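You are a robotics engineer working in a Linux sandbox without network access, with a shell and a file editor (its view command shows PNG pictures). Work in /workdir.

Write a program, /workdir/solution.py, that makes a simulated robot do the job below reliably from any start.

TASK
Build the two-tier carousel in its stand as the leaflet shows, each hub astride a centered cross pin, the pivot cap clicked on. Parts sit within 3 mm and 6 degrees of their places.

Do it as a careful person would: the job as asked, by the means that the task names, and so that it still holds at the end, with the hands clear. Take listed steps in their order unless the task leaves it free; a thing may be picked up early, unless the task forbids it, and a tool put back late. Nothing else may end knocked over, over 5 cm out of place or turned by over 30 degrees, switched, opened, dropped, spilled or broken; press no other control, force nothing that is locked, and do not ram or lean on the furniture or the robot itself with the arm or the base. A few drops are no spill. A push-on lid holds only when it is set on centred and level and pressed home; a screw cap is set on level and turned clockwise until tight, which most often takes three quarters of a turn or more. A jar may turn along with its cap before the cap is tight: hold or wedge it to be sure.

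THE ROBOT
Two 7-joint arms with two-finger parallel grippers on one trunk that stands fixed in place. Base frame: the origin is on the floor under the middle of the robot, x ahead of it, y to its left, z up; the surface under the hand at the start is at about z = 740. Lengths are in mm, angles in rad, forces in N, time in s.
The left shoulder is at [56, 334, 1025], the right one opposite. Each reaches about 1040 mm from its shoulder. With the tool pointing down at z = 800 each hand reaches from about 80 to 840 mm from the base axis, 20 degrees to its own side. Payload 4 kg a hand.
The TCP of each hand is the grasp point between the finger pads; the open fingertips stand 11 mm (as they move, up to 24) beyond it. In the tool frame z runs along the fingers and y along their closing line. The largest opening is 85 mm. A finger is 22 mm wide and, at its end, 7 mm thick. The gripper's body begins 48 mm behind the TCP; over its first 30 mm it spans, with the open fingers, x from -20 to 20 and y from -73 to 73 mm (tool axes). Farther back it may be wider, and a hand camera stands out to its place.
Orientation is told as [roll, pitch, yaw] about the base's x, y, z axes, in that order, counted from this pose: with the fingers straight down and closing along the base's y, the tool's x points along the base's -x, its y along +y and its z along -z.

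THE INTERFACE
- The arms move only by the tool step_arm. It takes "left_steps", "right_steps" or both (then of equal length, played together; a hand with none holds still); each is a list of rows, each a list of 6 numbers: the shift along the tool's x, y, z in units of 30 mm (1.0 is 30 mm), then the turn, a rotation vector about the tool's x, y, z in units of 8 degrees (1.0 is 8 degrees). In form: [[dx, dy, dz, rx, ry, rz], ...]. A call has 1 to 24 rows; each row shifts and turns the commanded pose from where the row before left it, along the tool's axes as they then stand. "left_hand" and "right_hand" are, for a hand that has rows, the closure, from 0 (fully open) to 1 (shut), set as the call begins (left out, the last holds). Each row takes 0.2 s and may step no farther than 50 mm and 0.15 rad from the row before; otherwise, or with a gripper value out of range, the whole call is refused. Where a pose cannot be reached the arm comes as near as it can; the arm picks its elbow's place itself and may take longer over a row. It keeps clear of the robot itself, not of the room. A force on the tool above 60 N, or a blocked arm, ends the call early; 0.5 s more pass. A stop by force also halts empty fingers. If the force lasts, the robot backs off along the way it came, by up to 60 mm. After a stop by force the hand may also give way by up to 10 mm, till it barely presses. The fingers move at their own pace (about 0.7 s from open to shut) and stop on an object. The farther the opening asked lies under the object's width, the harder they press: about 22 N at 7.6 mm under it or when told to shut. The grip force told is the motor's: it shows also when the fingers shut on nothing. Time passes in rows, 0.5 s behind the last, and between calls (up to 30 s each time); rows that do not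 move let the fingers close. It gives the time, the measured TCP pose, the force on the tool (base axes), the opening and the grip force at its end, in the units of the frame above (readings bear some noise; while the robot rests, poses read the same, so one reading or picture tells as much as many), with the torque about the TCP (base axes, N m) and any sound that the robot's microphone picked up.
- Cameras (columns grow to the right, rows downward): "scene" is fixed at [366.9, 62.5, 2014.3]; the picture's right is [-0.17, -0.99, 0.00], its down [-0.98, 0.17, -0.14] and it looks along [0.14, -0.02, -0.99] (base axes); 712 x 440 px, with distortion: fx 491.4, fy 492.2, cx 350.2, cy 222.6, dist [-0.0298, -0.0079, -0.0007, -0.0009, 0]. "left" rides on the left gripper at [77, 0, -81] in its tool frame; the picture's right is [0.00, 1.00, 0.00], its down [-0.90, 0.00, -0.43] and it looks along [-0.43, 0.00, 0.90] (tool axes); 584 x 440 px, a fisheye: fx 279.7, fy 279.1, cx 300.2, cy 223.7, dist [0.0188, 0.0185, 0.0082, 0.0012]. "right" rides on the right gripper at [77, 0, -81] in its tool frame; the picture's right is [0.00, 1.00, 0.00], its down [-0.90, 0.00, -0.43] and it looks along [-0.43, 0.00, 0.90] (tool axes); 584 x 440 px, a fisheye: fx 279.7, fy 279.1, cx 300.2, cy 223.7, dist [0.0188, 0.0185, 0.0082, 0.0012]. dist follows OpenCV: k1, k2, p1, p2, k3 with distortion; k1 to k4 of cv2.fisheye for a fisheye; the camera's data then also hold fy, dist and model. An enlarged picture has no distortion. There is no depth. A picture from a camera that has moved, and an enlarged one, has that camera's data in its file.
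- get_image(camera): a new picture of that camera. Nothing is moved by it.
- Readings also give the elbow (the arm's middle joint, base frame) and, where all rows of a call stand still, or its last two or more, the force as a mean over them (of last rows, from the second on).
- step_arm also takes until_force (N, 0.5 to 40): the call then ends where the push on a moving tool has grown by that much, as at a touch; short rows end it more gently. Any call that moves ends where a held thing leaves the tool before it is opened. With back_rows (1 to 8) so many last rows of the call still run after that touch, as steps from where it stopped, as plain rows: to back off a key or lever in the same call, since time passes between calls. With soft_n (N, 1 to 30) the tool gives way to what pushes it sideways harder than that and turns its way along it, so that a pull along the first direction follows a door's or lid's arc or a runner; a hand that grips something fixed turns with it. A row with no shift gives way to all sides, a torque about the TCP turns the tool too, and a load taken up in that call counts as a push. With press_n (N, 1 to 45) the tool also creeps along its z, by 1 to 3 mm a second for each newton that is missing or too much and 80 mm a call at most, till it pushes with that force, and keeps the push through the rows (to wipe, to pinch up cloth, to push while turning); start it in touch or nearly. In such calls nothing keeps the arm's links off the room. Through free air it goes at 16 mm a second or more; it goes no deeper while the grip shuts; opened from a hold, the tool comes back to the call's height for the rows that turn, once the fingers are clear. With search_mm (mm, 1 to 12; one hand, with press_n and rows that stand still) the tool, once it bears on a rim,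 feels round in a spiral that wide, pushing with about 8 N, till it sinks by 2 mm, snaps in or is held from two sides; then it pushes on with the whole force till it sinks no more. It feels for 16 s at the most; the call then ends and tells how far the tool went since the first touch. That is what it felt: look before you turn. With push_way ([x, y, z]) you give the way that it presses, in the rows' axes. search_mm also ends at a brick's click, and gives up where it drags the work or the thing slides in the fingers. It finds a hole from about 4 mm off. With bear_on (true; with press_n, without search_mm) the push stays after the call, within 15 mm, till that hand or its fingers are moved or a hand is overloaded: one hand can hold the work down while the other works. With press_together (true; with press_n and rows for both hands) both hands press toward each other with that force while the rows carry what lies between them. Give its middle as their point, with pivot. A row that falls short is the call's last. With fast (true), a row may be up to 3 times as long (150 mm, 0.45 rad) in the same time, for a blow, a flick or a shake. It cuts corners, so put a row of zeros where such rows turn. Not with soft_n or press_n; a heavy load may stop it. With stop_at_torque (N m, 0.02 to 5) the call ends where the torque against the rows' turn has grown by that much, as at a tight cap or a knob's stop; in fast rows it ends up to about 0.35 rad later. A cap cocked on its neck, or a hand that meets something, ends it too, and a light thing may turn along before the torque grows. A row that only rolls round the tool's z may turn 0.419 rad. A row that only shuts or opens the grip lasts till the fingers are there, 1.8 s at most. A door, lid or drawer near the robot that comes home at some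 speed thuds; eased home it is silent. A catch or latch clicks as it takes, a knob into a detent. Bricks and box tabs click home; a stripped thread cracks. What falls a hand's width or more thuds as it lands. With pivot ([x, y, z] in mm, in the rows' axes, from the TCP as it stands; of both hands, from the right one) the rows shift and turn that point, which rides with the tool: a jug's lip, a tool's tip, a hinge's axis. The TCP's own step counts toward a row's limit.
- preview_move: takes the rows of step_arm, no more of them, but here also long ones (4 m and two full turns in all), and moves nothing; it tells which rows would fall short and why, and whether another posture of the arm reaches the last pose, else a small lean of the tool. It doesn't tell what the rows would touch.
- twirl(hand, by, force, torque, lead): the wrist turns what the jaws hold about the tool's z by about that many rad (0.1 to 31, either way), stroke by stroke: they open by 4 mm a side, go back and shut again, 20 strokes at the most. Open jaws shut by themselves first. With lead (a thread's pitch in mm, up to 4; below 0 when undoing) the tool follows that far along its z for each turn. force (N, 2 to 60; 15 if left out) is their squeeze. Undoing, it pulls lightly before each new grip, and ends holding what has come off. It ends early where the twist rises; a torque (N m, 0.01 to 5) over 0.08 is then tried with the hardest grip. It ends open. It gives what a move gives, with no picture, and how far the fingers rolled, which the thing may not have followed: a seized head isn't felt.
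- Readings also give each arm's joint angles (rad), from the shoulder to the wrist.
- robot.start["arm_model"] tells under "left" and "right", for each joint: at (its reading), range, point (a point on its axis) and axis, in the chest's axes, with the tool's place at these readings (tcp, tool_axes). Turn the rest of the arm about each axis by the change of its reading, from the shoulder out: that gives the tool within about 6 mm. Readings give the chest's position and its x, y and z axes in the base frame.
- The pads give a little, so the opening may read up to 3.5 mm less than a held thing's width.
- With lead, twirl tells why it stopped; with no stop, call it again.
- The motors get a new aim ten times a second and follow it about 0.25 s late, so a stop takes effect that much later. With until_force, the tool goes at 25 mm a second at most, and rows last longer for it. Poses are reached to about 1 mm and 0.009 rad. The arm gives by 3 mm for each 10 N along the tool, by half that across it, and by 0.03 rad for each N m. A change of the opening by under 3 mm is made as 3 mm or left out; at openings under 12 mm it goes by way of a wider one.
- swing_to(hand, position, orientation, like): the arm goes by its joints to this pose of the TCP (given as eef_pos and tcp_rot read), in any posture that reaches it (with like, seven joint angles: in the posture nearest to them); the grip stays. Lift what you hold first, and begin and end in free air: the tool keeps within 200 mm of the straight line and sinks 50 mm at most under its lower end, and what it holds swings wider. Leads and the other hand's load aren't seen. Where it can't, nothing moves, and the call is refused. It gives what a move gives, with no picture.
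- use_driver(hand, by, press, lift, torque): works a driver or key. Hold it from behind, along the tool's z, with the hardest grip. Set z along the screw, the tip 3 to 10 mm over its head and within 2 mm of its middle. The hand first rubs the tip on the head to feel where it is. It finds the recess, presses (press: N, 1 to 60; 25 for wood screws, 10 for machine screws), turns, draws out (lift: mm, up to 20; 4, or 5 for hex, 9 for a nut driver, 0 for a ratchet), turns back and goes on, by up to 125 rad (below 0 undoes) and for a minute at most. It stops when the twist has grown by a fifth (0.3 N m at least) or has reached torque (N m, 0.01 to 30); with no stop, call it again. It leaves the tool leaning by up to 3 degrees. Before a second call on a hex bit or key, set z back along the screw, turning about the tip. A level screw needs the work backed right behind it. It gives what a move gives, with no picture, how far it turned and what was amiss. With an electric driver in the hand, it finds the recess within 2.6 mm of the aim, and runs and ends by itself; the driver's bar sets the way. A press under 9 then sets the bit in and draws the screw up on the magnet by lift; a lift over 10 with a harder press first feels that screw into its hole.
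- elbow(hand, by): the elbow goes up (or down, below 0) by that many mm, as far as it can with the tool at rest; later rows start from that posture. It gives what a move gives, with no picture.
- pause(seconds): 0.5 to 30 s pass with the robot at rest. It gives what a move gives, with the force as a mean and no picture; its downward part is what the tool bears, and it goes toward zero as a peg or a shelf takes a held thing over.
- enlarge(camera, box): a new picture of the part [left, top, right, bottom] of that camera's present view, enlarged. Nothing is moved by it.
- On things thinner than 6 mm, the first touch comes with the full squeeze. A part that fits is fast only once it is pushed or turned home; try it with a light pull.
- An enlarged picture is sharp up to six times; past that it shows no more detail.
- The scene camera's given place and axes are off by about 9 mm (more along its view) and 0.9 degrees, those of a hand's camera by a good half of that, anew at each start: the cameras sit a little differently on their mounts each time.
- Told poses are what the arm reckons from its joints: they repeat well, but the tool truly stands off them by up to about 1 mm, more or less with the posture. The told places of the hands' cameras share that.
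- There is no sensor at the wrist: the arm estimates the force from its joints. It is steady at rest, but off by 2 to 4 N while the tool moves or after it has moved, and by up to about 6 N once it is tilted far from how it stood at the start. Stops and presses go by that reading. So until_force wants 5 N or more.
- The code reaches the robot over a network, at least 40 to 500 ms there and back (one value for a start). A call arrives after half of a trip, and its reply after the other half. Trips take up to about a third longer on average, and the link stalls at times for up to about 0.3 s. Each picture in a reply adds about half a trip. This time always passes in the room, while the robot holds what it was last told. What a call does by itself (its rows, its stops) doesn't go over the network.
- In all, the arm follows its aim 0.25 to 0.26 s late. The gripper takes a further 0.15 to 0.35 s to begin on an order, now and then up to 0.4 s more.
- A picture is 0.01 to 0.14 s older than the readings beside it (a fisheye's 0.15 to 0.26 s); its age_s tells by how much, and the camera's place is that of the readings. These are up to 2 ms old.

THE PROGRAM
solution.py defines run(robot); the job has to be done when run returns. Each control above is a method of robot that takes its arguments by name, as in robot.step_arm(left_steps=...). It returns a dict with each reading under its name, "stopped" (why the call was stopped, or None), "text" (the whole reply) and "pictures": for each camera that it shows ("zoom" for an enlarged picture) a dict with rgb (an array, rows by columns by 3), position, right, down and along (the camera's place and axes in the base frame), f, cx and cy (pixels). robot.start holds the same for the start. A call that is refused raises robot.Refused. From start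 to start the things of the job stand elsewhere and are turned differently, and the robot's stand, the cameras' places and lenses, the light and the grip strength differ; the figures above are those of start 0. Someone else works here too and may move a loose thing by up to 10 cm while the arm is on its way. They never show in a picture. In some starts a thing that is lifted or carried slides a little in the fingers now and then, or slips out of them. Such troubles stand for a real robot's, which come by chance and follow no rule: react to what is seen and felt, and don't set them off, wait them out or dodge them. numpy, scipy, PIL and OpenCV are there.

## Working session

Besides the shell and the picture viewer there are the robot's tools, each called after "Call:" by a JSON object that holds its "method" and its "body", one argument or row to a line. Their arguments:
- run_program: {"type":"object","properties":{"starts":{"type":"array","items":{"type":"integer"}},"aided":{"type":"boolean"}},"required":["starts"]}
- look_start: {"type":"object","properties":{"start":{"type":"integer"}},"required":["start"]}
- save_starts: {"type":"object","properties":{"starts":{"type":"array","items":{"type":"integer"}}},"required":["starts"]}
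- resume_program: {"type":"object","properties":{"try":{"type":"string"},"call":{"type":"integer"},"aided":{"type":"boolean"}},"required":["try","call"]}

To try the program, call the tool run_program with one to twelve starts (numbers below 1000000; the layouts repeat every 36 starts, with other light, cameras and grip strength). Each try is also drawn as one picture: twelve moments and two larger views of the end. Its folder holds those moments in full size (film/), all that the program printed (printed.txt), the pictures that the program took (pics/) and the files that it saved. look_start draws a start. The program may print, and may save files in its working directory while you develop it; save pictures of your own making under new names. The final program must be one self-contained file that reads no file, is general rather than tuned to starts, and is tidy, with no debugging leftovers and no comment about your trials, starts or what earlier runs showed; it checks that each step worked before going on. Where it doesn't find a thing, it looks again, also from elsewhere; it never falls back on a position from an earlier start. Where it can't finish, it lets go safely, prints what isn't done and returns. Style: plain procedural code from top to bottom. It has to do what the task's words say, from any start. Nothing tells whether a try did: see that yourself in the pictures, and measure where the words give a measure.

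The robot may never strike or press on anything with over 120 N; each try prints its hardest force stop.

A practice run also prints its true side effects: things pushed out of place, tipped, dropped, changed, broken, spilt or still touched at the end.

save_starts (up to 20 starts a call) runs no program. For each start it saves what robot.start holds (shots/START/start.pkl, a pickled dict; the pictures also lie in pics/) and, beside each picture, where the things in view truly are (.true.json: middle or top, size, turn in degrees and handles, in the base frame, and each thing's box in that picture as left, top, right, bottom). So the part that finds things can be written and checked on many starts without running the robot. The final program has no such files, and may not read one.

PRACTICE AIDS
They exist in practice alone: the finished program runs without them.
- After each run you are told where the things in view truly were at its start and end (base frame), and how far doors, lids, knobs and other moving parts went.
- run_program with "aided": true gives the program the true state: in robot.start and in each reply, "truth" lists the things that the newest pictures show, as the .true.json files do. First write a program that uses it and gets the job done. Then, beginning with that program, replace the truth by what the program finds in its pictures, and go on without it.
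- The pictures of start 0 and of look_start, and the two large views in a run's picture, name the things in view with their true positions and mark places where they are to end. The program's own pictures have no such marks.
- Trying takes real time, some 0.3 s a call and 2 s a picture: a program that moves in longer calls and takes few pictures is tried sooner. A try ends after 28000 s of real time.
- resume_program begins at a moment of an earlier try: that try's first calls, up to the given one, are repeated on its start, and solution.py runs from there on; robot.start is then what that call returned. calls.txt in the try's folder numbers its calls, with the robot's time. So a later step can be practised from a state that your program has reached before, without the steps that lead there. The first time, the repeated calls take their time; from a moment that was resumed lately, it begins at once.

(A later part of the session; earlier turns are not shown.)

```bash
cd /workdir && cat src/d_find.py
```

```text
# ---------------------------------------------------------------- finding the parts

SEEN, CLEARLY = 0.3, 0.4


def overlook(hand, point, height=310.0):
    """A picture from above of what lies round a point."""
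    choices = [(turn(z=k * math.pi) @ way, math.exp(-2 * abs(tilt)))
               for k in range(2) for tilt in (0.0, 0.2, -0.2, 0.4, -0.4, 0.6, -0.6) for way in (turn(y=tilt), turn(x=tilt))]
    begin(hand, [[shift(*point) @ way @ lean(0) @ shift(z=-height)] for way, _ in choices], np.array([liking for _, liking in choices]))
    return look(hand, point, 300)


def level_grid(low, high, z, pitch):
    x, y = np.meshgrid(np.arange(low[0], high[0], pitch), np.arange(low[1], high[1], pitch))
    return np.dstack([x, y, np.full_like(x, z)])


def paleness(image):
    """0 on the wood, about 0.4 on the foam and about 1 on the parts, whatever the shadows."""
    blue = cv2.GaussianBlur(image[..., 2] - image[..., 0], (0, 0), 1.0)
    return np.clip((blue - np.percentile(blue, 10)) / 0.45, 0, 1.4)


def clutter(view, bare, scale):
    """About 1 where edges or another colour show something on the bare floor of a tray, and 0 elsewhere. scale is in pixels a mm."""
    image = cv2.GaussianBlur(view["image"], (0, 0), max(0.9, 0.6 * scale))
    blue = image[..., 2] - image[..., 0]
    marked = (np.hypot(*np.gradient(image.mean(-1))) * scale > 0.025) | (blue > np.median(blue[bare]) + 0.12)
    disc = cv2.getStructuringElement(cv2.MORPH_ELLIPSE, (int(16 * scale) | 1,) * 2)
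    return cv2.morphologyEx(np.float32(marked & bare), cv2.MORPH_CLOSE, disc)


def unexplained(view, name=None):
    """The paleness of a picture, with the known parts blotted out, except for the one named. After a mishap the trays show their clutter."""
    pale, bare, scale = paleness(view["image"]), np.zeros(view["image"].shape[:2], np.uint8), 1.0
    for other, pose in sorted(parts.items(), key=lambda part: part[1][2, 3]):
        pixels, depth = project(view, carry(pose, MODELS[kind_of(other)]["runs"]))
        pixels, is_tray = np.round(pixels[depth.min(1) > 30]).astype(np.int32), kind_of(other) == "tray"
        if other != name and len(pixels):
            hull = cv2.convexHull(pixels.reshape(-1, 2))
            scale = view["f"] / np.median(depth) if is_tray and np.median(depth) > 100 else scale
            cv2.fillConvexPoly(pale, hull, 0.3)
            cv2.fillConvexPoly(bare, hull, int(is_tray))
            cv2.polylines(bare, pixels, False, 0, math.ceil(7 * scale))
    return np.where(bare, clutter(view, bare > 0, scale), pale) if job.get("upset") and bare.any() else pale


def speckle(view):
    grey = view["image"].mean(-1)
    grain = np.abs(grey - cv2.GaussianBlur(grey, (0, 0), 2.0))
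    return cv2.medianBlur(np.clip(grain * 3000, 0, 255).astype(np.uint8), 9) * (paleness(view["image"]) < 0.75) / np.float32(255)


def mosaic(views, grid, layer):
    """A map of what a layer of the pictures shows at the grid's points, mostly as seen from straight above."""
    total, weights = np.zeros(grid.shape[:2], np.float32), np.full(grid.shape[:2], 1e-12, np.float32)
    for view in views:
        pixels = project(view, grid)[0]
        weight = unit(camera_pose(view)[:3, 3] - grid)[..., 2] ** 40 * past_fingers(view, grid)
        total += weight * sample(layer(view), pixels)
        weights += weight
    return total / weights


def outlines(lying, views, low, high, count):
    """The poses, clearest first, at which the views show a pale patch as long and wide as these edge points, each with its contrast."""
    pitch = 1.5
    middle, half = (lying.min(0) + lying.max(0)) / 2, np.ptp(lying[:, :2], axis=0) / 2
    grid = level_grid(low, high, middle[2], pitch)
    pale = mosaic(views, grid, unexplained)
    size = pale.shape[::-1]
    side = int(math.hypot(*size))
    depth = np.clip(half, 3, 7)
    beyond = 4 + 0.12 * np.ptp(lying[:, 2])
    angles = np.arange(0, math.pi, np.clip(0.7 * (half.min() + 2) / half.max(), 0.05, 0.2))
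    scores = []
    for angle in angles:
        onto = cv2.getRotationMatrix2D((size[0] / 2, size[1] / 2), math.degrees(angle), 1)
        onto[:, 2] += (side - np.array(size)) / 2
        turned, steps = cv2.warpAffine(pale, onto, (side, side), borderMode=cv2.BORDER_REPLICATE), []
        for axis in (0, 1):
            length = 2 * max(half[1 - axis] - 0.6 * half[axis], 0.4 * half[1 - axis], 1.5)
            strips = cv2.blur(turned, tuple(int(v / pitch) | 1 for v in np.roll([depth[axis], length], axis)))
            inner, outer = round((half[axis] - depth[axis] / 2 - 0.5) / pitch), round((half[axis] + beyond) / pitch)
            steps += [np.roll(strips, way * inner, 1 - axis) - np.roll(strips, way * outer, 1 - axis) for way in (1, -1)]
        scores.append(cv2.warpAffine(reduce(np.minimum, steps) / 2 + sum(steps) / 8, onto, size, flags=cv2.WARP_INVERSE_MAP))
    best, found = np.max(scores, 0), []
    for _ in range(count):
        row, column = np.unravel_index(best.argmax(), best.shape)
        if best[row, column] < 0.18:
            break
        angle = angles[np.argmax([score[row, column] for score in scores])]
        found.append((shift(*grid[row, column, :2]) @ turn(z=angle) @ shift(*-middle[:2]), best[row, column]))
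        best[np.all(np.abs(carry(inv(found[-1][0]), grid) - middle)[..., :2] < half + 12, -1)] = 0
    return found


def past_fingers(view, points):
    pixels = project(view, points)[0]
    return in_picture(view, pixels) & (pixels[..., 1] - view["centre"][1] < 0.17 * view["f"])


def yaws(kind, resting):
    """The turns by which a resting part may differ from the heading of its outline, and how closely one of them is right."""
    if kind == "pole":
        return (0, math.pi), 0.02
    if kind in ("pin", "partition") or (kind in ("collar", "cap") and abs(resting[2, 2]) > 0.99):
        return (0,), 0.05
    return np.arange(0, QUARTER if abs(resting[2, 2]) > 0.99 else 2 * math.pi, 0.27), 0.15


def sightings(kinds, resting, views, low, high, count):
    """Up to count parts, of these like-sized kinds, that rest so (a pose at x = y = 0) between low and high and are not yet known.

    Each is told as its pose and its support for each of the kinds. The last view is the present one: what it shows is enlarged.
    """
    floor = SOCKET_Z - 20 if kinds == ["socket"] else floor_under(kinds[0], resting)
    lying = carry(resting, MODELS[kinds[0]]["runs"].reshape(-1, 3))
    lying = lying[lying[:, 2] > floor - 1]
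    found = []
    for place, contrast in outlines(lying, views, low, high, count + 12):
        middle = shift(*carry(place, (lying.min(0) + lying.max(0)) / 2))
        if len(found) == count or any(distance(shape, pose, middle[:3, 3]) < 0 for shape, pose in furniture[:2]):
            continue
        near = sorted(views, key=lambda view: norm(project(view, middle[:3, 3])[0] - 292))
        near = [dict(view, floor=floor) for view in near[:2]]
        spun, play = yaws(kinds[0], resting)
        guesses = [middle @ turn(z=spin) @ inv(middle) @ place @ resting for spin in spun]
        balls = [focus(kinds[0], guess) for guess in guesses[:dict(tray=0, pole=2).get(kinds[0], 1)]]
        closer = [look(views[-1]["hand"], point, radius + 10, floor) for point, radius in balls if past_fingers(views[-1], point)]
        fits, spread = {}, [4, 4, 0.7, 0.005, 0.005, play]
        for kind in kinds:
            pose = max((fit(kind, guess, closer or near[:1], spread, middle) for guess in guesses), key=lambda result: result[1])[0]
            pose, support = fit(kind, pose, closer or near, np.multiply(spread, 0.5), middle)
            fits[kind] = pose, support - max(0, 0.33 - contrast)
        if clearness(fits) > SEEN:
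            found.append(fits)
    return found


def clearness(fits):
    return max(support for _, support in fits.values())


def calibrate(hand, spot):
    """Finds how a camera sits on its mount, from the speckles of the foam round a spot as several poses show them.

    Tells whether it saw enough of them.
    """
    stops = [(0, 0, -95, 0, 0, 0.9), (0, 0, -95, 0, 0, 0), (0, 0, -95, 0, 0, -0.9), (0, 0, -200, 0, 0, -0.9), (0, 0, -200, 0, 0, 0.9),
             (-30, 50, -135, 0, 0, 0), (30, -50, -135, 0, 0, 0), (0, 0, -120, 0, 0.4, 0), (0, 0, -120, 0, -0.3, 0)]
    outward = spot - arms[hand]["points"][1]
    above = [shift(*spot) @ turn(z=math.atan2(outward[1], outward[0])) @ lean(tilt) @ turn(z=math.pi) for tilt in (0.1, 0.3, 0.5)]
    ways, views = [[pose @ nudge(stop) for stop in stops] for pose in above], []
    for pose in ways[begin(hand, ways, np.array([1, 0.8, 0.6]))]:
        move(hand, pose, 45)
        views.append(look(hand, spot, 0.5 * norm(pose[:3, 3] - spot) + 40))
    grid, sift, marks = level_grid(spot - 100, spot + 100, FOAM_Z, 0.4), cv2.SIFT_create(1500, contrastThreshold=0.02), []
    for view in views:
        grey = np.exp(sample(view["image"], project(view, grid)[0])).mean(-1)
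        keys, codes = sift.detectAndCompute(np.clip(grey * 100 / np.median(grey), 0, 255).astype(np.uint8), None)
        points = grid[0, 0] + 0.4 * np.array([(*key.pt, 0) for key in keys])
        marks.append((points, project(view, points)[0], codes))
    pairs = []
    for i, j in combinations(range(len(views)), 2):
        found = cv2.BFMatcher().knnMatch(marks[i][2], marks[j][2], k=2)
        same = np.array([(a.queryIdx, a.trainIdx) for a, b in found if a.distance < 0.7 * b.distance], int).reshape(-1, 2)
        if len(same) >= 15:
            apart = marks[i][0][same[:, 0]] - marks[j][0][same[:, 1]]
            same = same[norm(apart - np.median(apart, 0), axis=1) < 4]
        if len(same) >= 15:
            same = same[::max(1, len(same) // 80)]
            pairs.append((views[i], marks[i][1][same[:, 0]], views[j], marks[j][1][same[:, 1]]))
    if len(pairs) < 12:
        return False

    def on_foam(view, pixels, z):
        camera = camera_pose(view)
        rays = np.c_[(pixels - view["centre"]) / view["f"], np.ones(len(pixels))] @ camera[:3, :3].T
        return (camera[:2, 3] + rays[:, :2] * (z - camera[2, 3]) / rays[:, 2:]).ravel()

    def mismatch(x):
        mount_error[hand] = x[:6]
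        z = FOAM_Z + x[6]
        return np.concatenate([on_foam(a, in_a, z) - on_foam(b, in_b, z) for a, in_a, b, in_b in pairs] + [np.full(50, 0.3 * x[6])])

    mount_error[hand] = least_squares(mismatch, np.zeros(7), loss="soft_l1", f_scale=0.3, x_scale=[1, 1, 1] + [0.005] * 3 + [1]).x[:6]
    return True


TABLE_LOW, TABLE_HIGH = (170, -760), (900, 660)
SURVEY = {"left": ((400, 330), (720, 140), (720, 400)), "right": ((400, -130), (400, -480), (720, -480), (720, -150))}
LYING = turn(x=QUARTER)
RESTINGS = dict(
    tray=[shift(z=TABLE_Z)], socket=[shift(z=SOCKET_Z)], partition=[shift(z=771)],
    pole=[shift(z=z) @ LYING for z in (781.5, FOAM_Z + POLE_R, TABLE_Z + POLE_R)],
    pin=[shift(z=z) @ LYING for z in (775, FOAM_Z + 3, TABLE_Z + 3)],
    **dict.fromkeys(("hub", "collar", "cap"), [shift(z=FOAM_Z), shift(z=TABLE_Z)]))
TOPPLES = dict(partition=[LYING], cap=[LYING, turn(x=2.26)], collar=[turn(x=2.32), turn(x=math.pi)],
               hub=[LYING @ turn(z=roll) for roll in (0, 0.52, -0.52)] + [turn(x=2.16), turn(x=math.pi)])
STOCK = [(["tray"], 2), (["socket"], 1), (["pole"], 1), (["partition"], 8), (["hub", "collar"], 2), (["pin"], 2), (["cap"], 1)]


def survey():
    """Looks the table over, calibrates both cameras on the foam mats and notes where the parts are."""
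    views, mats = [], {}
    for hand, side in (("left", 1), ("right", -1)):
        park(other_hand(hand))
        own = [overlook(hand, np.array([x, y, FOAM_Z])) for x, y in SURVEY[hand]]
        grid = level_grid(TABLE_LOW, TABLE_HIGH, FOAM_Z, 3)
        foam = cv2.blur(mosaic(own, grid, speckle), (31, 61)) * (side * grid[..., 1] > 0)
        mats[hand] = grid[foam > 0.75 * foam.max()].mean(0)
        furniture[1:] = [(LEAFLET, shift(mats[hand][0] + 85, 0, TABLE_Z) @ turn(y=0.47))]
        if not any(calibrate(hand, mats[hand] + aside) for aside in ((0, 0, 0), (-25, 50, 0), (-25, -50, 0))):
            raise Trouble("the %s camera cannot be calibrated" % hand)
        views += own + [overlook(hand, mats[hand], 280)]
    seen = []
    for kinds, count in STOCK:
        seen.append(sightings(kinds, RESTINGS[kinds[0]][0], views, TABLE_LOW, TABLE_HIGH, count * len(kinds)))
        enrol(kinds, count, seen[-1])
    for (kinds, count), found in zip(STOCK, seen):
        while len(found) < count * len(kinds):
            found.append(search(kinds, mats["left" if kinds == ["partition"] else "right"]))
            enrol(kinds, count, found)
    furniture.extend((PIN_RESTS, parts[name]) for name in ("pin 1", "pin 2"))
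    furniture.extend([mat_under("partition"), mat_under("pole", "pin", "hub", "cap")])


def mat_under(*kinds):
    """The shape and the pose of the foam mat, which reaches a little beyond the parts that are laid out on it."""
    points = np.vstack([carry(pose, MODELS[kind_of(name)]["skin"]) for name, pose in parts.items() if kind_of(name) in kinds])
    middle, size, angle = cv2.minAreaRect(np.float32(points[:, :2]))
    x, y = np.array(size) / 2 + 13
    return solid([((-x, -y, TABLE_Z - FOAM_Z), (x, y, 0))]), shift(*middle, FOAM_Z) @ turn(z=math.radians(angle))


def enrol(kinds, count, found):
    """Gives the parts found their kinds, by their looks, and their numbers, by their places."""
    found = sorted(found, key=lambda fits: fits[kinds[-1]][1] - fits[kinds[0]][1])
    for kind, some in zip(kinds, (found[:count], found[count:])):
        poses = sorted((fits[kind][0] for fits in some), key=lambda pose: pose[0, 3] if kind == "pin" else -pose[1, 3])
        for number, pose in enumerate(poses, 1):
            parts[kind if count == 1 else "%s %d" % (kind, number)] = pose


def squared(pose, bearing):
    """The pose of a square part, turned by quarters so that it heads nearest to a bearing."""
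    return pose @ turn(z=QUARTER * round((bearing - heading(pose)) / QUARTER))


def look_down(point):
    """A picture from above by a hand that is free."""
    hand = other_hand(*held) if held else "left" if point[1] > 0 else "right"
    park(other_hand(hand))
    return overlook(hand, point, 280)


def middle_of(kind, pose):
    return carry(pose, (MODELS[kind]["skin"].min(0) + MODELS[kind]["skin"].max(0)) / 2)


def restings(kind):
    """The poses, at x = y = 0, in which a part is laid out or may come to rest after a fall."""
    return RESTINGS[kind] + [shift(z=floor - lowest(kind, pose)) @ pose for pose in TOPPLES.get(kind, []) for floor in (FOAM_Z, TABLE_Z)]


def on_table(view, kind, pose):
    """Whether mostly wood and foam surround a part, rather than the floor."""
    radius = 25 + np.ptp(MODELS[kind]["skin"], axis=0).max() / 2
    around = middle_of(kind, pose) + np.array([[carry(spin, (radius, 0, 0)) for spin in spins(24)]])
    return np.mean(sample(unexplained(view), project(view, around)[0]) < 0.7) > (0.7 if toppled(kind, pose) else 0.4)


def search(kinds, spot, *missed):
    """Looks for a part that is not yet known: round a spot from three sides, and then all over the table.

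    A sighting counts for less the farther off it is, and at places where a close look has missed the part.
    """
    def merit(fits):
        place = middle_of(kinds[0], fits[kinds[0]][0])
        return clearness(fits) - norm(place - spot) / 8000 - 0.05 * sum(norm(place - miss) < 25 for miss in missed)

    spots, found = [np.array([x, y, FOAM_Z]) for hand in HANDS for x, y in SURVEY[hand]], []
    near = [np.r_[spot[:2] + aside, FOAM_Z] for aside in ((0, 0), (-40, -90), (-40, 90))]
    for number, point in enumerate(near + sorted(spots, key=lambda point: norm(point - spot))):
        try:
            views = [look_down(point)]
        except NoWay:
            continue
        seen = [fits for resting in restings(kinds[0]) for fits in sightings(kinds, resting, views, point - 260, point + 260, 2)]
        found += [fits for fits in seen if on_table(views[0], kinds[0], fits[kinds[0]][0])]
        if found and max(map(merit, found)) > (CLEARLY if number < 2 else SEEN):
            return max(found, key=merit)
    raise Trouble("a %s is not to be found" % " or ".join(kinds))


def refind(name):
    """Finds a loose part that is not where it was."""
    kind, last = kind_of(name), parts.pop(name)
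    job.setdefault(name, []).append(middle_of(kind, last))
    try:
        pose = search([kind], *job[name])[kind][0]
        if kind == "pole" and pose[:3, 2] @ last[:3, 2] < 0:
            pose = pose @ shift(z=POLE_TOP - FOOT) @ turn(y=math.pi)
        last = squared(pose, heading(last)) if kind == "socket" else pose
    finally:
        parts[name] = last


def trace(name, views):
    """Moves a fallen pole or pin to where it best covers a pale streak in the views, and tells whether there is one."""
    sections, ends, swerve = dict(pin=([(-30, 31, 3)], [-PIN_HALF, PIN_HALF], 0.25),
                                  pole=([(-40, 0, 7.5), (5, 90, POLE_R)], [-FOOT], 0.1))[kind_of(name)]
    probes = [(along, side * (radius + step), -np.sign(step)) for low, high, radius in sections for along in range(low, high, 6)
              for side in (1, -1) for step in (-2.5, -0.8, 0.8, 2.5)]
    probes += [(end + np.sign(end) * (2 + step), 0, -3 * np.sign(step)) for end in ends for step in (-6, -2, 2, 6)]
    along, across, weights = np.transpose(probes)
    pales = [np.minimum(unexplained(view, name), 0.9) for view in views]
    tries = np.zeros((1, 6))
    for scale in np.geomspace(1, 0.02, 8):
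        tries = np.resize(tries, (6000, 6)) + scale * session["random"].normal(0, [15, 15, 15, swerve, swerve, 0], (6000, 6))
        origins = carry(parts[name], tries[:, None, :3])
        axes = Rotation.from_rotvec(tries[:, 3:]).apply([0, 0, 1])[:, None] @ parts[name][:3, :3].T
        contrast = np.zeros(len(tries))
        for view, pale in zip(views, pales):
            points = origins + along[:, None] * axes + across[:, None] * unit(np.cross(axes, origins - camera_pose(view)[:3, 3]))
            contrast += sample(pale, project(view, points)[0]) @ weights / weights.clip(0).sum() / len(views)
        tries = tries[np.argsort(-contrast)[:40]]
    if contrast.max() > 0.25:
        parts[name] = parts[name] @ nudge(tries[0])
    return contrast.max() > 0.25


def riders(name):
    return [rider for other, base in fitted.items() if base == name for rider in [other] + riders(other)]


def displace(name, change):
    """Notes that a part has moved, together with what sits on it."""
    for moved in [name] + riders(name):
        parts[moved] = change @ parts[moved]


def refind_stand():
    """Looks from above whether the stand has moved."""
    if not fitted:
        refind("socket")
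        return
    top = ["socket", *[name for name in fitted if kind_of(name) == "tray"]][-1]
    view = dict(look_down(parts[top][:3, 3]), floor=parts[top][2, 3] - 20)
    pose, support = max((fit(kind_of(top), shift(x, y) @ parts[top], [view], [4, 4, 0.3, 0.001, 0.001, 0.04], None, [("pole", parts["pole"])])
                         for x, y in product((0, -15, 15), repeat=2)), key=lambda result: result[1])
    if support > SEEN:
        displace("socket", pose @ inv(parts[top]))
```

```bash
cd /workdir && sed -n 1,330p src/e_handle.py
```

```text
# ---------------------------------------------------------------- handling the parts

LEAN = math.radians(42)
WIDTHS = dict(pole=19.0, pin=6.0, hub=30.0, tray=62.0, partition=5.0, collar=32.0, cap=27.0)
SPANS = dict(hub=(56.0, 11.5), collar=(58.0, 2.0), cap=(27.0, 7.0), partition=(50.0, 0.0))
ALONG_PIN = np.array([[0, 1, 0, 0], [0, 0, 1, 0], [1, 0, 0, 0], [0, 0, 0, 1.0]])
HOVER = 55.0
LET_GO = dict(pole=0.0, pin=21.5, hub=0.0, tray=0.0, partition=1.0, collar=0.5, cap=0.5)


def width_of(kind):
    """How wide the part in work is where it is gripped."""
    return SPANS[kind][0] if job["rough"] else WIDTHS[kind]


def jaw_room(kind):
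    return width_of(kind) + (16 if kind in ("partition", "pin") else 20)


def pinch(kind, x, z, tilt=LEAN):
    """The tool's pose when the lowest corner of the fingers, shut on a part, is at x and z."""
    return shift(x, 0, z) @ lean(tilt) @ shift(-11 * np.sign(tilt), 0, -fingertip(WIDTHS[kind]))


def grasps(name):
    """The tool poses, in the part's frame, by which it can be held, each with a liking for it."""
    kind, pose = kind_of(name), parts.get(name, np.eye(4))

    def deepest(z):
        return max(1.4, carry(pose, (0, 0, z))[2] - floor_under(kind, pose) - 0.8)

    if kind == "pole":
        down, depth = math.atan2(-pose[2, 1], -pose[2, 0]), 8.0 if job["upset"] else 3.6
        return [(turn(z=down + roll) @ pinch(kind, -min(depth, deepest(z)), z, tilt), (1 - 2 * abs(abs(roll) - 0.4)) * (z / 95) ** 2)
                for roll in (0, 0.12, -0.12, 0.25, -0.25, 0.4, -0.4, 0.55, -0.55)
                for z, tilt in ((95, 0.785), (95, 0.68), (80, 0.9), (68, 1.0))]
    if kind == "pin":
        return [(end @ turn(z=roll) @ ALONG_PIN @ pinch(kind, x, -share * min(8.5, deepest(x * end[2, 2]))),
                 (1 - abs(roll)) * share ** 2 / (1 + abs(x + 7) / 3))
                for end in (np.eye(4), turn(y=math.pi)) for roll in (0, 0.2, -0.2, 0.35, -0.35) for x in (-2, -7, -13, -19) for share in (1, 0.65)]
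    if kind == "partition":
        return [(spin @ pinch(kind, x - 5 * np.sign(tilt), 5, tilt), (1 - (x / 48) ** 2) * (1 - 0.3 * abs(tilt)))
                for spin in spins(2) for x in (0, 25, -25, 38, -38) for tilt in (0, 0.12, -0.12, 0.25, -0.25, 0.5, -0.5, 0.72, -0.72)]
    count, x, z = dict(hub=(4, -0.2, 18.0), tray=(4, -1.3, 6.5), collar=(24, 0, 5.2), cap=(24, 0, 2.7))[kind]
    return [(spin @ pinch(kind, x - 4.5 * toppled(kind, pose), z), math.exp(-16 * (pose @ spin)[2, 1] ** 2)) for spin in spins(count)]


def rough_grasps(name):
    """The same for a toppled part. It is held from below or by one end, so that the other hand has room for the proper grasp."""
    kind, pose = kind_of(name), parts[name]
    (width, level), flat, options = SPANS[kind], kind == "partition", []
    bearing = heading(pose) if flat else math.atan2(pose[1, 2], pose[0, 2])
    for spin, end, tilt in product(spins(2 if flat else 8), (36, -36) if flat else (0,), (0,) if flat else (0, 0.3, -0.3, 0.6, -0.6)):
        point = carry(pose, (end, 0, level))
        depth = min(6, (point[2] - floor_under(kind, pose) - 1 - 11 * math.sin(abs(tilt))) / math.cos(tilt))
        grasp = inv(pose) @ shift(*point) @ turn(z=bearing) @ spin @ lean(tilt) @ shift(z=depth - fingertip(width))
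        if flat or (abs(grasp[2, 1]) < 0.1 and grasp[2, 2] > 0.45):
            options.append((grasp, 1.0 if flat else grasp[2, 2] * (1 - abs(tilt))))
    return options


def last_grasp(kind, grasp):
    """Where the tool is, in a part's frame, when that has gone all the way in. A pin is then held by its end."""
    if kind == "pin":
        return shift(*-grasp[:3, 3]) @ grasp @ inv(lean(LEAN)) @ pinch(kind, -7 - LET_GO[kind], -8.5)
    return shift(z=LET_GO[kind]) @ grasp


def site(name):
    """Where a part belongs: the part that takes it, its possible poses on that, and its gates, which are the distances from
    there at which it has to enter something."""
    kind, number = kind_of(name), int((name.split() + [1])[1]) - 1
    hole = HOLES[number // 4 if kind == "partition" else number]
    if kind == "pole":
        return "socket", spins(2), [FOOT]
    if kind == "pin":
        rolls = (0, 0.35, -0.35, 0.7, -0.7)
        return "pole", [shift(z=hole) @ spin @ turn(x=roll) @ inv(ALONG_PIN) @ end for spin in spins(2) for roll in rolls
                        for end in (np.eye(4), turn(y=math.pi))], [PIN_HALF + POLE_R]
    if kind == "partition":
        slot = turn(z=(0, 2, 1, 3)[number % 4] * QUARTER) @ shift(SLOT_R, 0, TRAY_FLOOR + 25)
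        return "tray %d" % (number // 4 + 1), [slot @ spin for spin in spins(2)], [TRAY_TOP - TRAY_FLOOR]
    if kind == "tray":
        hub = inv(parts["pole"]) @ parts["hub %d" % (number + 1)]
        seat = shift(*carry(hub, (0, 0, HUB_FLANGE))) @ turn(z=heading(hub))
        return "pole", [seat @ spin for spin in spins(4)], [POLE_TOP - seat[2, 3], HUB_TOP - HUB_FLANGE]
    hub = hole + 3 - HUB_SLOT
    height, count = dict(hub=(hub, 4), collar=(hub + HUB_FLANGE + TRAY_FLOOR + 50, 24), cap=(POLE_TOP - CAP_BORE, 24))[kind]
    return "pole", [shift(z=height) @ spin for spin in spins(count)], [POLE_TOP - height] + [HUB_SLOT] * (kind == "hub")


def outward(kind, seat, in_hand):
    """The direction in which a held part comes away from its seat."""
    return seat[:3, 2] * (np.sign(inv(in_hand)[2, 3]) if kind == "pin" else 1)


def withdrawn(kind, seat, in_hand, back):
    """The tool's pose while the part that it holds is still that far from its seat."""
    return shift(*back * outward(kind, seat, in_hand)) @ seat @ inv(in_hand)


def backed_off(kind, pose, back):
    """The tool's pose when it has left a fitted part: straight up from a partition, otherwise along the fingers."""
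    return shift(z=back) @ pose if kind == "partition" else pose @ shift(z=-back)


def placing_way(kind, seat, in_hand, gates):
    way = [withdrawn(kind, seat, in_hand, back) for back in np.linspace(gates[0] + 22, LET_GO[kind], 2 + int(gates[0] / 70))]
    return way + [backed_off(kind, way[-1], 50)]


def taking_way(name, grasp):
    return [shift(z=HOVER) @ parts[name] @ grasp, parts[name] @ grasp]


def placing_ease(hand, name, options):
    """How easily the hand fits a part that it holds by each of these grasps."""
    kind, (base, seats, gates) = kind_of(name), site(name)
    ways = [placing_way(kind, parts[base] @ seat, inv(grasp), gates) for grasp in options for seat in seats]
    return postures(hand, ways, jaw_room(kind), (name, *HANDS))[1].reshape(len(options), -1).max(1)


def choose(name):
    """How well the better hand serves both for taking a part and for fitting it.

    Also tells that hand, its grasps, a liking for each, and whether they are rough ones.
    """
    kind, best = kind_of(name), (0, None, None, None, False)
    floor = floor_under(kind, parts[name])
    for hand, rough in product(HANDS, {False, toppled(kind, parts[name])}):
        job["rough"] = rough
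        options, liking = map(np.array, zip(*(rough_grasps if rough else grasps)(name)))
        for failed in job.get("shunned", []):
            liking *= [0.2 if norm(gap(failed, parts[name] @ grasp)[3:]) < 0.5 else 1 for grasp in options]
        taking = postures(hand, [taking_way(name, grasp) for grasp in options], jaw_room(kind), (name, *HANDS), floor)[1]
        able = [k for k in np.argsort(-taking * liking)[:max(3, 170 // len(site(name)[1]))] if taking[k] > 0]
        if able:
            placing = liking[able] * (0.5 if rough else placing_ease(hand, name, options[able]))
            merit = np.max(taking[able] * placing) * (1.0 if (hand == "left") == (parts[name][1, 3] > 0) else 0.6)
            best = max(best, (merit, hand, options[able], placing, rough), key=lambda choice: choice[0])
    return best


def plan_holes():
    """The socket takes the pole either way round; its frame is turned to the way that suits both the pole and the pins."""
    lying, merits = parts["pole"], []
    sockets = [parts["socket"], parts["socket"] @ turn(z=QUARTER)]
    for socket in sockets:
        parts.update(socket=socket, pole=socket)
        pins = min(choose("pin 1")[0], choose("pin 2")[0])
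        parts["pole"] = lying
        merits.append(pins * choose("pole")[0] ** 0.5)
    parts["socket"] = sockets[np.argmax(merits)]


# ---------------------------------------------------------------- measuring at close range

PLAY = dict(socket=[2, 2, 0.7, 0.001, 0.001, 0.02], pole=[1.2, 1.2, 0.4, 0.003, 0.003, 0.01], tray=[1.5, 1.5, 1, 0.012, 0.012, 0.02])


def refit(kind, guess, views, spread, basis, others):
    """A fit near the guess, or one farther off where that is clearly better."""
    near = fit(kind, guess, views, spread, basis, others)
    far = fit(kind, guess, views, np.multiply(spread, 4), basis, others)
    if far[1] > near[1] + 0.03:
        far = fit(kind, far[0], views, spread, basis, others)
    return far if far[1] > near[1] + 0.07 else near


def upsets(kind, pose):
    """Other poses in which a part that has fallen may lie and look much the same."""
    if kind == "partition":
        return [pose @ shift(-5 * end, 0, 7 * abs(end)) @ turn(y=0.125 * end) @ turn(x=side) for end in (0, 1, -1) for side in (0, 0.1, -0.1)]
    if kind in ("pole", "pin"):
        return [pose @ turn(z=roll) for roll in np.arange(-1.5, 1.6, 0.25) if kind == "pole"]
    middle = shift(*middle_of(kind, pose))
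    return [shift(z=8) @ middle @ spin @ turn(x=0.35) @ inv(middle @ spin) @ pose for spin in spins(6)]


def levelled(name):
    """The base's axes at a part's telling features."""
    return shift(*focus(kind_of(name), parts[name])[0])


def neighbours(name, point):
    """The things that may hide some of a part from a camera that looks at this point."""
    return [(kind_of(other), pose) for other, pose in parts.items() if other != name and distance(MODELS[kind_of(other)], pose, point) < 150]


def measure(name, views, spread, basis=None, needed=SEEN, elsewhere=()):
    """Refits a part to the views, and tells whether it was seen there. It may also be at one of the poses listed elsewhere."""
    others = neighbours(name, carry(views[0]["tool"], (40, 0, -20)))
    results = [refit(kind_of(name), guess, views, spread, basis, others) for guess in [parts[name], *elsewhere]]
    pose, support = max(results, key=lambda result: result[1] + 0.05 * (result is results[0]))
    if support > needed:
        displace(name, pose @ inv(parts[name]))
    return support > needed


def pads(hand):
    """A frame, in the tool's, between the finger pads and level with the held part."""
    name, in_hand = held[hand]
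    return shift(z=fingertip(width_of(kind_of(name))) - 10) @ turn(y=math.atan2(in_hand[0, 2], in_hand[2, 2]))


def measure_load(hand, view):
    """Refits the held part in the hand, and tells whether it was seen there. A partition shows only its edge."""
    name, in_hand = held[hand]
    kind = kind_of(name)
    others = [(kind_of(other), inv(view["tool"]) @ parts[other]) for other in ("pole", "socket") if other in parts]
    spread = [0.01, 0.3, 0.01, 0.004, 0.0001, 0.004] if kind == "partition" else [0.6, 0.3, 1.5, 0.004, 0.015, 0.03 if kind == "pole" else 0.004]
    pose, support = refit(kind, in_hand, [dict(view, tool=np.eye(4), floor=-1000, load=[])], spread, pads(hand), others)
    if support > SEEN:
        held[hand] = (name, pose)
    return support > SEEN


def witness(hand):
    """The other hand looks from the side how a pin or a partition lies in the fingers, which their own camera sees end on."""
    (name, in_hand), other = held[hand], other_hand(hand)
    kind, base, where = kind_of(name), site(name)[0], tool(hand)
    point = carry(where @ in_hand, (0, 0, -15 * (kind == "partition")))
    choices = list(product((0, math.pi), (0, 0.35, -0.35, 0.7, -0.7), (1.0, 1.2), (170, 280, 420)))
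    bearing = math.atan2(where[1, 1], where[0, 1])
    try:
        begin(other, [[shift(*point) @ turn(z=bearing + side + aslant) @ lean(tilt) @ shift(z=-far)] for side, aslant, tilt, far in choices],
              np.array([math.exp(-abs(aslant) - far / 500) for _, aslant, _, far in choices]))
    except NoWay:
        return
    view = look(other, point, 90)
    seen, support = fit(kind_of(base), parts[base], [view], [1.5, 1.5, 1.5, 0.001, 0.001, 0.001], None, neighbours(base, point))
    if support > SEEN:
        view["tool"] = parts[base] @ inv(seen) @ view["tool"]
    pose, support = refit(kind, where @ in_hand, [view], [1.5, 0.05, 2.5, 0.001, 0.03, 0.001], where @ pads(hand), neighbours(name, point))
    if support > SEEN:
        held[hand] = (name, inv(where) @ pose)
    for posture in session["path"][-2::-1]:
        swing(other, posture)


def stereo(hand, point, radius, floor=0.0, reach=30, orbit=False):
    """Two pictures of a point, from left and right of where the tool is; in an orbit the tool turns round the point."""
    def aside(share):
        return shift(*point) @ turn(z=0.17 * share) @ shift(*-point) @ aim[hand] if orbit else aim[hand] @ shift(y=reach * share)

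    views = []
    for pose in [farthest(hand, [aside(side * k / 3) for k in (1, 2, 3)]) for side in (1, -1)]:
        move(hand, pose)
        views.append(look(hand, point, radius, floor))
    return views


def close_up(hand, name):
    """Two pictures of a part that lies under the fingers. They open wide for a partition, so that both its ends show."""
    kind, middle = kind_of(name), aim[hand]
    grip(hand, 85 if kind == "partition" else jaw_room(kind))
    views = stereo(hand, *focus(kind, parts[name]), floor_under(kind, parts[name]), 60 if kind == "pole" and job["upset"] else 30)
    move(hand, middle)
    grip(hand, jaw_room(kind))
    return views


# ---------------------------------------------------------------- taking and fitting a part

TRIES = [(0, 0, 0), (0, 0, 0), (1, 0, 0), (-1, 0, 0), (0, 0, 1), (0, 0, -1), (0, 0.8, 0), (0, -0.8, 0), (2, 0, 0), (-2, 0, 0), (0, 0, 2), (0, 0, -2)]


def take(hand, name, pose, grasp, width):
    """Shuts the fingers, which are round the part."""
    offset = gap(tool(hand), pose @ grasp)
    grip(hand, max(0.0, width - 10))
    if not -3.5 < now[hand + "_width"] - width < 1.5:
        raise Trouble("the fingers missed the %s" % name)
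    opening[hand] = round(now[hand + "_width"])
    held[hand] = (name, shift(offset[0], 0, offset[2]) @ inv(grasp))
    parts.pop(name, None)
    fitted.pop(name, None)


def release(hand):
    name, in_hand = held.pop(hand)
    parts[name] = tool(hand) @ in_hand
    grip(hand, jaw_room(kind_of(name)))


def hover(name):
    """Brings open fingers over a loose part and measures it there. Returns the hand and its grasp."""
    kind = kind_of(name)
    if kind == "pole":
        plan_holes()
    best = choose(name)
    twin = max(other for other in parts if kind_of(other) == kind and other not in fitted)
    if best[0] < 0.1 and twin != name and not best[-1]:
        parts[name], parts[twin] = parts[twin], parts[name]
        second = choose(name)
        if second[0] > 2 * best[0]:
            best = second
        else:
            parts[name], parts[twin] = parts[twin], parts[name]
    merit, hand, options, liking, job["rough"] = best
    if not merit:
        raise Lost("neither hand can take the %s to its place" % name)
    park(other_hand(hand))
    grip(hand, jaw_room(kind))
    ways = [taking_way(name, grasp) for grasp in options]
    grasp = options[begin(hand, ways, liking, skip=[name], floor=floor_under(kind, parts[name]))]
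    views = close_up(hand, name)
    if job["upset"]:
        seen = ((kind not in ("pole", "pin") or trace(name, views))
                and measure(name, views, [2, 2, 1.5, 0.03, 0.03, 0.025], levelled(name), CLEARLY, upsets(kind, parts[name])))
    else:
        tilt = 0.02 if kind in ("partition", "pole") else 0.003
        seen = measure(name, views, [2, 2, 0.7, tilt, tilt, 0.025], levelled(name), CLEARLY)
    if not seen:
        raise Lost("the %s is not where it was" % name)
    return hand, grasp


def fetch(name):
    """Picks a loose part up. If it lies much otherwise than was thought, the grasp is chosen anew."""
    kind, expected = kind_of(name), parts[name]
    hand, grasp = hover(name)
    if np.any(np.abs(gap(expected, parts[name])) > [6, 6, 6, 0.15, 0.15, 0.15]):
        hand, grasp = hover(name)
    point, radius = focus(kind, parts[name])
    try:
        for height in (30, 0):
            goal = shift(z=height) @ parts[name] @ grasp
            if move(hand, goal, 5, until_force=7) if height else settle(hand, goal):
                raise Trouble("the fingers met something at the %s" % name)
```

```bash
cd /workdir && sed -n 330,620p src/e_handle.py; cat src/f_run.py
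```

```text
                raise Trouble("the fingers met something at the %s" % name)
            view = look(hand, point, radius, floor_under(kind, parts[name]))
            if not measure(name, [view], [0.5, 0.5, 0.4, 0.003, 0.003, 0.005], levelled(name), SEEN if kind == "pole" else CLEARLY):
                raise Lost("the %s is no longer under the fingers" % name)
        job.update(hand=hand, origin=parts[name], grasp=last_grasp(kind, grasp))
        take(hand, name, parts[name], grasp, width_of(kind))
    except Trouble:
        job["shunned"].append(aim[hand])
        grip(hand, jaw_room(kind))
        move(hand, shift(z=HOVER) @ aim[hand])
        raise
    if move(hand, shift(z=25) @ aim[hand], 4, until_force=15):
        raise Trouble("the %s did not come up freely" % name)
    move(hand, farthest(hand, [shift(z=HOVER * k / 3) @ aim[hand] for k in (1, 2, 3)]), 15)


def meetings(giver, first, second):
    """Poses of a part, over the table, at which two hands that hold it by these grasps come from above and from their own sides."""
    random, side = session["random"], 1 if giver == "left" else -1
    poses = [shift(*random.uniform([380, -350, 900], [680, 350, 1250])) @ turn(*Rotation.random(random_state=random).as_rotvec())
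             for _ in range(1500)]
    return [pose for pose in poses if all(side * sign * (pose @ grasp)[1, 2] < -0.2 and (pose @ grasp)[2, 2] < 0
                                          for grasp, sign in ((first, 1), (second, -1)))][:60]


def hand_over(giver):
    """Passes a part that was picked up toppled to the other hand, which takes it by a proper grasp."""
    name, taker = held[giver][0], other_hand(giver)
    kind, fingers = kind_of(name), gripper_shape(opening[giver])
    if not measure_load(giver, look(giver, *focus(kind, tool(giver) @ held[giver][1]))):
        raise Trouble("the %s is not seen in the hand" % name)
    first, room = inv(held[giver][1]), WIDTHS[kind] + 14
    options = [(distance(fingers, first, carry(grasp, skin(gripper_shape(room), 4))).min() * liking, grasp) for grasp, liking in grasps(name)]
    options = np.array([grasp for merit, grasp in sorted(options, key=lambda option: -option[0])[:4] if merit > 0])
    if not len(options):
        raise Trouble("the other hand has no room at the %s" % name)
    choices = [(pose, grasp, ease) for grasp, ease in zip(options, placing_ease(taker, name, options)) for pose in meetings(giver, first, grasp)]
    ways = [[pose @ shift(z=height) @ grasp for height in (90, 1.5)] for pose, grasp, _ in choices]
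    liking = postures(taker, ways, room, HANDS)[1] * [ease * math.exp(-pose[2, 3] / 400) for pose, _, ease in choices]
    chosen = begin(giver, [[pose @ first, pose @ first @ shift(z=-70)] for pose, _, _ in choices], liking)
    grip(taker, room)
    begin(taker, [ways[chosen]], skip=HANDS)
    part, grasp, wide = tool(giver) @ held[giver][1], choices[chosen][1], jaw_room(kind)
    try:
        if move(taker, part @ shift(z=25) @ grasp, 5, until_force=8) or settle(taker, part @ shift(z=1.5) @ grasp):
            raise Trouble("the hands do not meet at the %s" % name)
        take(taker, name, part, grasp, WIDTHS[kind])
    except Trouble:
        grip(taker, room)
        move(taker, ways[chosen][0], 5, until_force=10)
        park(taker)
        raise
    del held[giver]
    job.update(hand=taker, grasp=last_grasp(kind, grasp), rough=False, origin=shift(*job["origin"][:2, 3], floor_under(kind, job["origin"])))
    grip(giver, wide)
    move(giver, aim[giver] @ shift(z=-70), 5, until_force=10)
    park(giver)


def seat_of(name):
    base, seats, _ = site(name)
    return parts[base] @ seats[job["seat"]]


def target(hand, back):
    """The tool's pose while its load is still that far from its seat."""
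    name, in_hand = held[hand]
    return withdrawn(kind_of(name), seat_of(name), in_hand, back)


def way_out(name):
    return outward(kind_of(name), seat_of(name), inv(job["grasp"]))


def still_out(hand, name):
    """How far a part, held or not, is from its seat."""
    pose = tool(hand) @ held[hand][1] if hand in held else parts[name]
    ends = [(-55, 0, 0), (55, 0, 0)] if kind_of(name) == "partition" else [(0, 0, 0)]
    return max((carry(pose, ends) - carry(seat_of(name), ends)) @ way_out(name))


def sight(hand, twice=False):
    """Looks at the held part and at what takes it, and refits both. A tray hides the pole till it is on it."""
    name, in_hand = held[hand]
    kind, (base, _, gates) = kind_of(name), site(name)
    hiding = kind == "tray" and still_out(hand, name) > gates[0] - 30
    height, radius = dict(pole=(0, 75), partition=(-10, 120), tray=(25, 65)).get(kind, (0, 55))
    point = carry(tool(hand) @ in_hand, (0, 0, height))
    views = stereo(hand, point, radius, orbit=kind == "tray") if twice and not hiding else [look(hand, point, radius)]
    if not measure_load(hand, views[-1]) and kind != "partition":
        raise Trouble("the %s is not seen in the hand" % name)
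    if not hiding:
        views = [dict(view, load=[(kind, view["tool"] @ held[hand][1])]) for view in views]
        thorough = twice and kind != "tray"
        if not measure(base, views, np.multiply(PLAY[kind_of(base)], 1 if thorough else 0.4)) and thorough:
            raise Trouble("the %s is not where it was" % base)


def line_up(hand, gate):
    """Lines the held part up by sight in front of a gate."""
    name = held[hand][0]
    if move(hand, target(hand, gate + 20), 5, until_force=10):
        raise Trouble("the %s sticks on its way in" % name)
    sight(hand, twice=gate == site(name)[2][0] or kind_of(name) == "tray")
    move(hand, target(hand, gate + 12))


def enter(hand, gate):
    """Feeds the held part through a gate; where it catches, it backs off, looks again and tries a little aside."""
    name = held[hand][0]
    kind, base = kind_of(name), site(name)[0]
    first_seen = parts[base]
    for number, (ahead, across, spin) in enumerate(sorted(TRIES, key=lambda step: kind == "pole" and any(step[:2]))):
        in_hand = held[hand][1]
        closing = in_hand[1, :3]
        aside = shift(*ahead * np.cross(closing, (0, 0, 1)) + across * closing) @ turn(z=spin * dict(pole=0.05, partition=0.004).get(kind, 0.02))
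        if not settle(hand, target(hand, gate + 2.5) @ in_hand @ aside @ inv(in_hand)):
            move(hand, target(hand, max(gate - 5.5, 0)) @ in_hand @ aside @ inv(in_hand), 1.2, until_force=7)
        sight(hand)
        if still_out(hand, name) < gate - 3.5:
            held[hand] = (name, held[hand][1] @ inv(aside))
            return
        move(hand, shift(*8 * way_out(name)) @ aim[hand], 4)
        displace(base, first_seen @ inv(parts[base]))
        if number == 1 and kind in ("pin", "partition"):
            witness(hand)
        line_up(hand, gate)
    raise Trouble("the %s does not go in" % name)


def present(hand):
    """Takes the held part to where it starts on its way in."""
    name, in_hand = held[hand]
    kind, (base, seats, gates) = kind_of(name), site(name)
    job["seat"] = begin(hand, [placing_way(kind, parts[base] @ seat, in_hand, gates) for seat in seats])


def feed(hand):
    """Takes the held part through each gate that is still ahead, feeds it in as far as it can be held, and lets it go."""
    name = held[hand][0]
    kind, (base, _, gates) = kind_of(name), site(name)
    for gate in gates:
        if still_out(hand, name) > gate - 3.5:
            line_up(hand, gate)
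            enter(hand, gate)
    short = max(0, (carry(seat_of(name), job["grasp"][:3, 3]) - target(hand, 0)[:3, 3]) @ way_out(name))
    if still_out(hand, name) > short + 10:
        move(hand, target(hand, short + 6), 5, until_force=10)
    move(hand, target(hand, short), 1.5, until_force=7)
    sight(hand)
    if still_out(hand, name) > short + dict(pole=28, tray=6, partition=12, collar=10, cap=6).get(kind, 2.5):
        raise Trouble("the %s does not go home" % name)
    release(hand)
    fitted[name] = base


def misfit(hand, name):
    """Stands back from a part that is let go at its place, and measures how far off its seat it is.

    It counts in mm along the way in, in twos of mm across it, where the seat guides the part, and in twos of degrees.
    """
    kind, (base, _, gates) = kind_of(name), site(name)
    grip(hand, jaw_room(kind))
    for back in (50, 75, 40):
        move(hand, backed_off(kind, parts[name] @ job["grasp"], back), 5, until_force=10)
        views = close_up(hand, name)
        measure(base, views, PLAY[kind_of(base)])
        caught = [shift(*gate * way_out(name)) @ seat_of(name) for gate in gates if gate < 25]
        caught += [parts[name] @ shift(z=slid) for slid in (-8, -4, 4, 8) if kind == "pin"]
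        caught += [seat_of(name) @ shift(z=11 * abs(end)) @ turn(y=0.2 * end) for end in (0, 1, -1) if kind == "partition"]
        if measure(name, views, [0.25 if kind == "partition" else 1, 1, 1.5, 0.012, 0.012, 0.015], elsewhere=caught):
            offset = gap(seat_of(name), parts[name]) * [0.5, 0.5, 1, 29, 29, 29]
            offset[2] = offset[2] if kind == "pin" else max(0, offset[2] - 0.7)
            return np.abs(offset).max()
    del fitted[name]
    raise Lost("the %s is not seen in its place" % name)


def regrasp(hand, name):
    """Takes a part anew that is part way in; a pin, by its end."""
    goal = parts[name] @ job["grasp"]
    if move(hand, backed_off(kind_of(name), goal, 6), 5, until_force=8) or settle(hand, goal):
        raise Trouble("the fingers met something at the %s" % name)
    take(hand, name, parts[name], job["grasp"], WIDTHS[kind_of(name)])


def withdraw(hand):
    """Draws the held part out of what takes it."""
    name = held[hand][0]
    if "seat" in job:
        left = site(name)[2][0] + 22 - still_out(hand, name)
        if left > 2 and move(hand, shift(*left * way_out(name)) @ aim[hand], 5, until_force=15):
            raise Trouble("the %s does not come out again" % name)


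def put_back(hand):
    """Sets the held part down where it was taken from."""
    place = job["origin"] @ inv(held[hand][1])
    begin(hand, [[shift(z=HOVER) @ place]])
    move(hand, shift(z=20) @ place, 5, until_force=7)
    measure_load(hand, look(hand, *focus(kind_of(held[hand][0]), tool(hand) @ held[hand][1])))
    move(hand, shift(z=0.5) @ job["origin"] @ inv(held[hand][1]), 3, until_force=7)
    release(hand)
    move(hand, shift(z=HOVER) @ aim[hand])


def recover():
    """After a mishap: gets the held part clear of the carousel, and looks again where the stand is."""
    hand = job.get("hand")
    if hand in held:
        withdraw(hand)
        if kind_of(held[hand][0]) == "partition" and not job["rough"]:
            witness(hand)
        else:
            with suppress(NoWay):
                put_back(hand)
    if job.pop("seat", None) is not None:
        refind_stand()


def is_lost(name, trouble):
    """Whether a part has to be searched for. One that slipped over its place, or over where it lay, is first looked for there."""
    if not isinstance(trouble, Slip):
        return isinstance(trouble, Lost)
    if "seat" in job:
        parts[name], fitted[name] = parts[name] if kind_of(name) == "pin" else seat_of(name), site(name)[0]
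    elif norm(parts[name][:2, 3] - job["origin"][:2, 3]) < 30:
        parts[name] = job["origin"]
    else:
        return True
    return False


def install(name):
    """Takes a part to its place and sees that it sits there. After a mishap it goes on from wherever the part then is."""
    job.clear()
    job.update(upset=False, rough=False, shunned=[])
    allowed, lost = 0.8 if kind_of(name) == "pin" else 2.2, False
    for _ in range(12):
        if lost:
            refind(name)
        try:
            lost = False
            if name not in fitted:
                recover()
                if not held:
                    fetch(name)
                if job["rough"]:
                    hand_over(job["hand"])
                present(job["hand"])
            elif misfit(job["hand"], name) < allowed:
                return
            else:
                allowed = min(3.0, allowed + 0.2)
                regrasp(job["hand"], name)
            feed(job["hand"])
        except Trouble as trouble:
            print("Trouble: %s." % trouble)
            job["upset"], lost = True, is_lost(name, trouble)
    raise Trouble("the %s could not be fitted" % name)


def press_cap():
    """Presses the cap straight down with shut fingers, harder each time, till it clicks."""
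    top = shift(*carry(parts["cap"], (0, 0, CAP_TOP + 35)))
    choices = list(product(spins(12), (0.0, 0.12, 0.25)))
    ways = [[top @ spin @ lean(tilt) @ shift(z=-fingertip(6))] for spin, tilt in choices]
    liking = np.array([1 - 2 * tilt for _, tilt in choices])
    hand = handier(ways, liking)
    above = ways[begin(hand, ways, liking)][0]
    grip(hand, 0)
    for force in (25, 35, 45):
        move(hand, shift(z=-31) @ above, 8, until_force=8)
        call("step_arm", **{hand + "_steps": [[0.0] * 6] * 8}, press_n=force, push_way=(-above[2, :3]).tolist())
        move(hand, shift(z=40) @ aim[hand])
        aim[hand] = tool(hand)
        if job["clicked"]:
            return
    raise Trouble("the cap does not click on")


def connect(robot):
    now.update(robot.start)
    session.update({"robot": robot, "at rest": True, "lenses": robot.start["pictures"]})
    for hand in HANDS:
        learn_arm(hand, robot.start)
        aim[hand], opening[hand], mount_error[hand] = tool(hand), 85.0, np.zeros(6)
# ---------------------------------------------------------------- the job

STEPS = ["pole", "pin 1", "hub 1", "tray 1", "partition 1", "partition 2", "partition 3", "partition 4", "collar 1",
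         "pin 2", "hub 2", "tray 2", "partition 5", "partition 6", "partition 7", "partition 8", "collar 2", "cap"]


def stand_clear():
    """Sets down what is still held, and takes both hands away."""
    for hand in HANDS:
        try:
            if hand in held:
                withdraw(hand)
                put_back(hand)
        except Trouble:
            if hand in held:
                move(hand, shift(z=-300) @ aim[hand], 5, until_force=7)
                release(hand)
                move(hand, aim[hand] @ shift(z=-50))
        try:
            park(hand)
        except Trouble as trouble:
            print("Trouble: %s." % trouble)


def run(robot):
    connect(robot)
    left = list(STEPS)
    try:
        survey()
        while left:
            install(left[0])
            left.pop(0)
        press_cap()
        print("The carousel is built.")
    except Trouble as trouble:
        print("Stopped: %s. Not done: %s." % (trouble, ", ".join(left + ["the cap's click"])))
    stand_clear()
```

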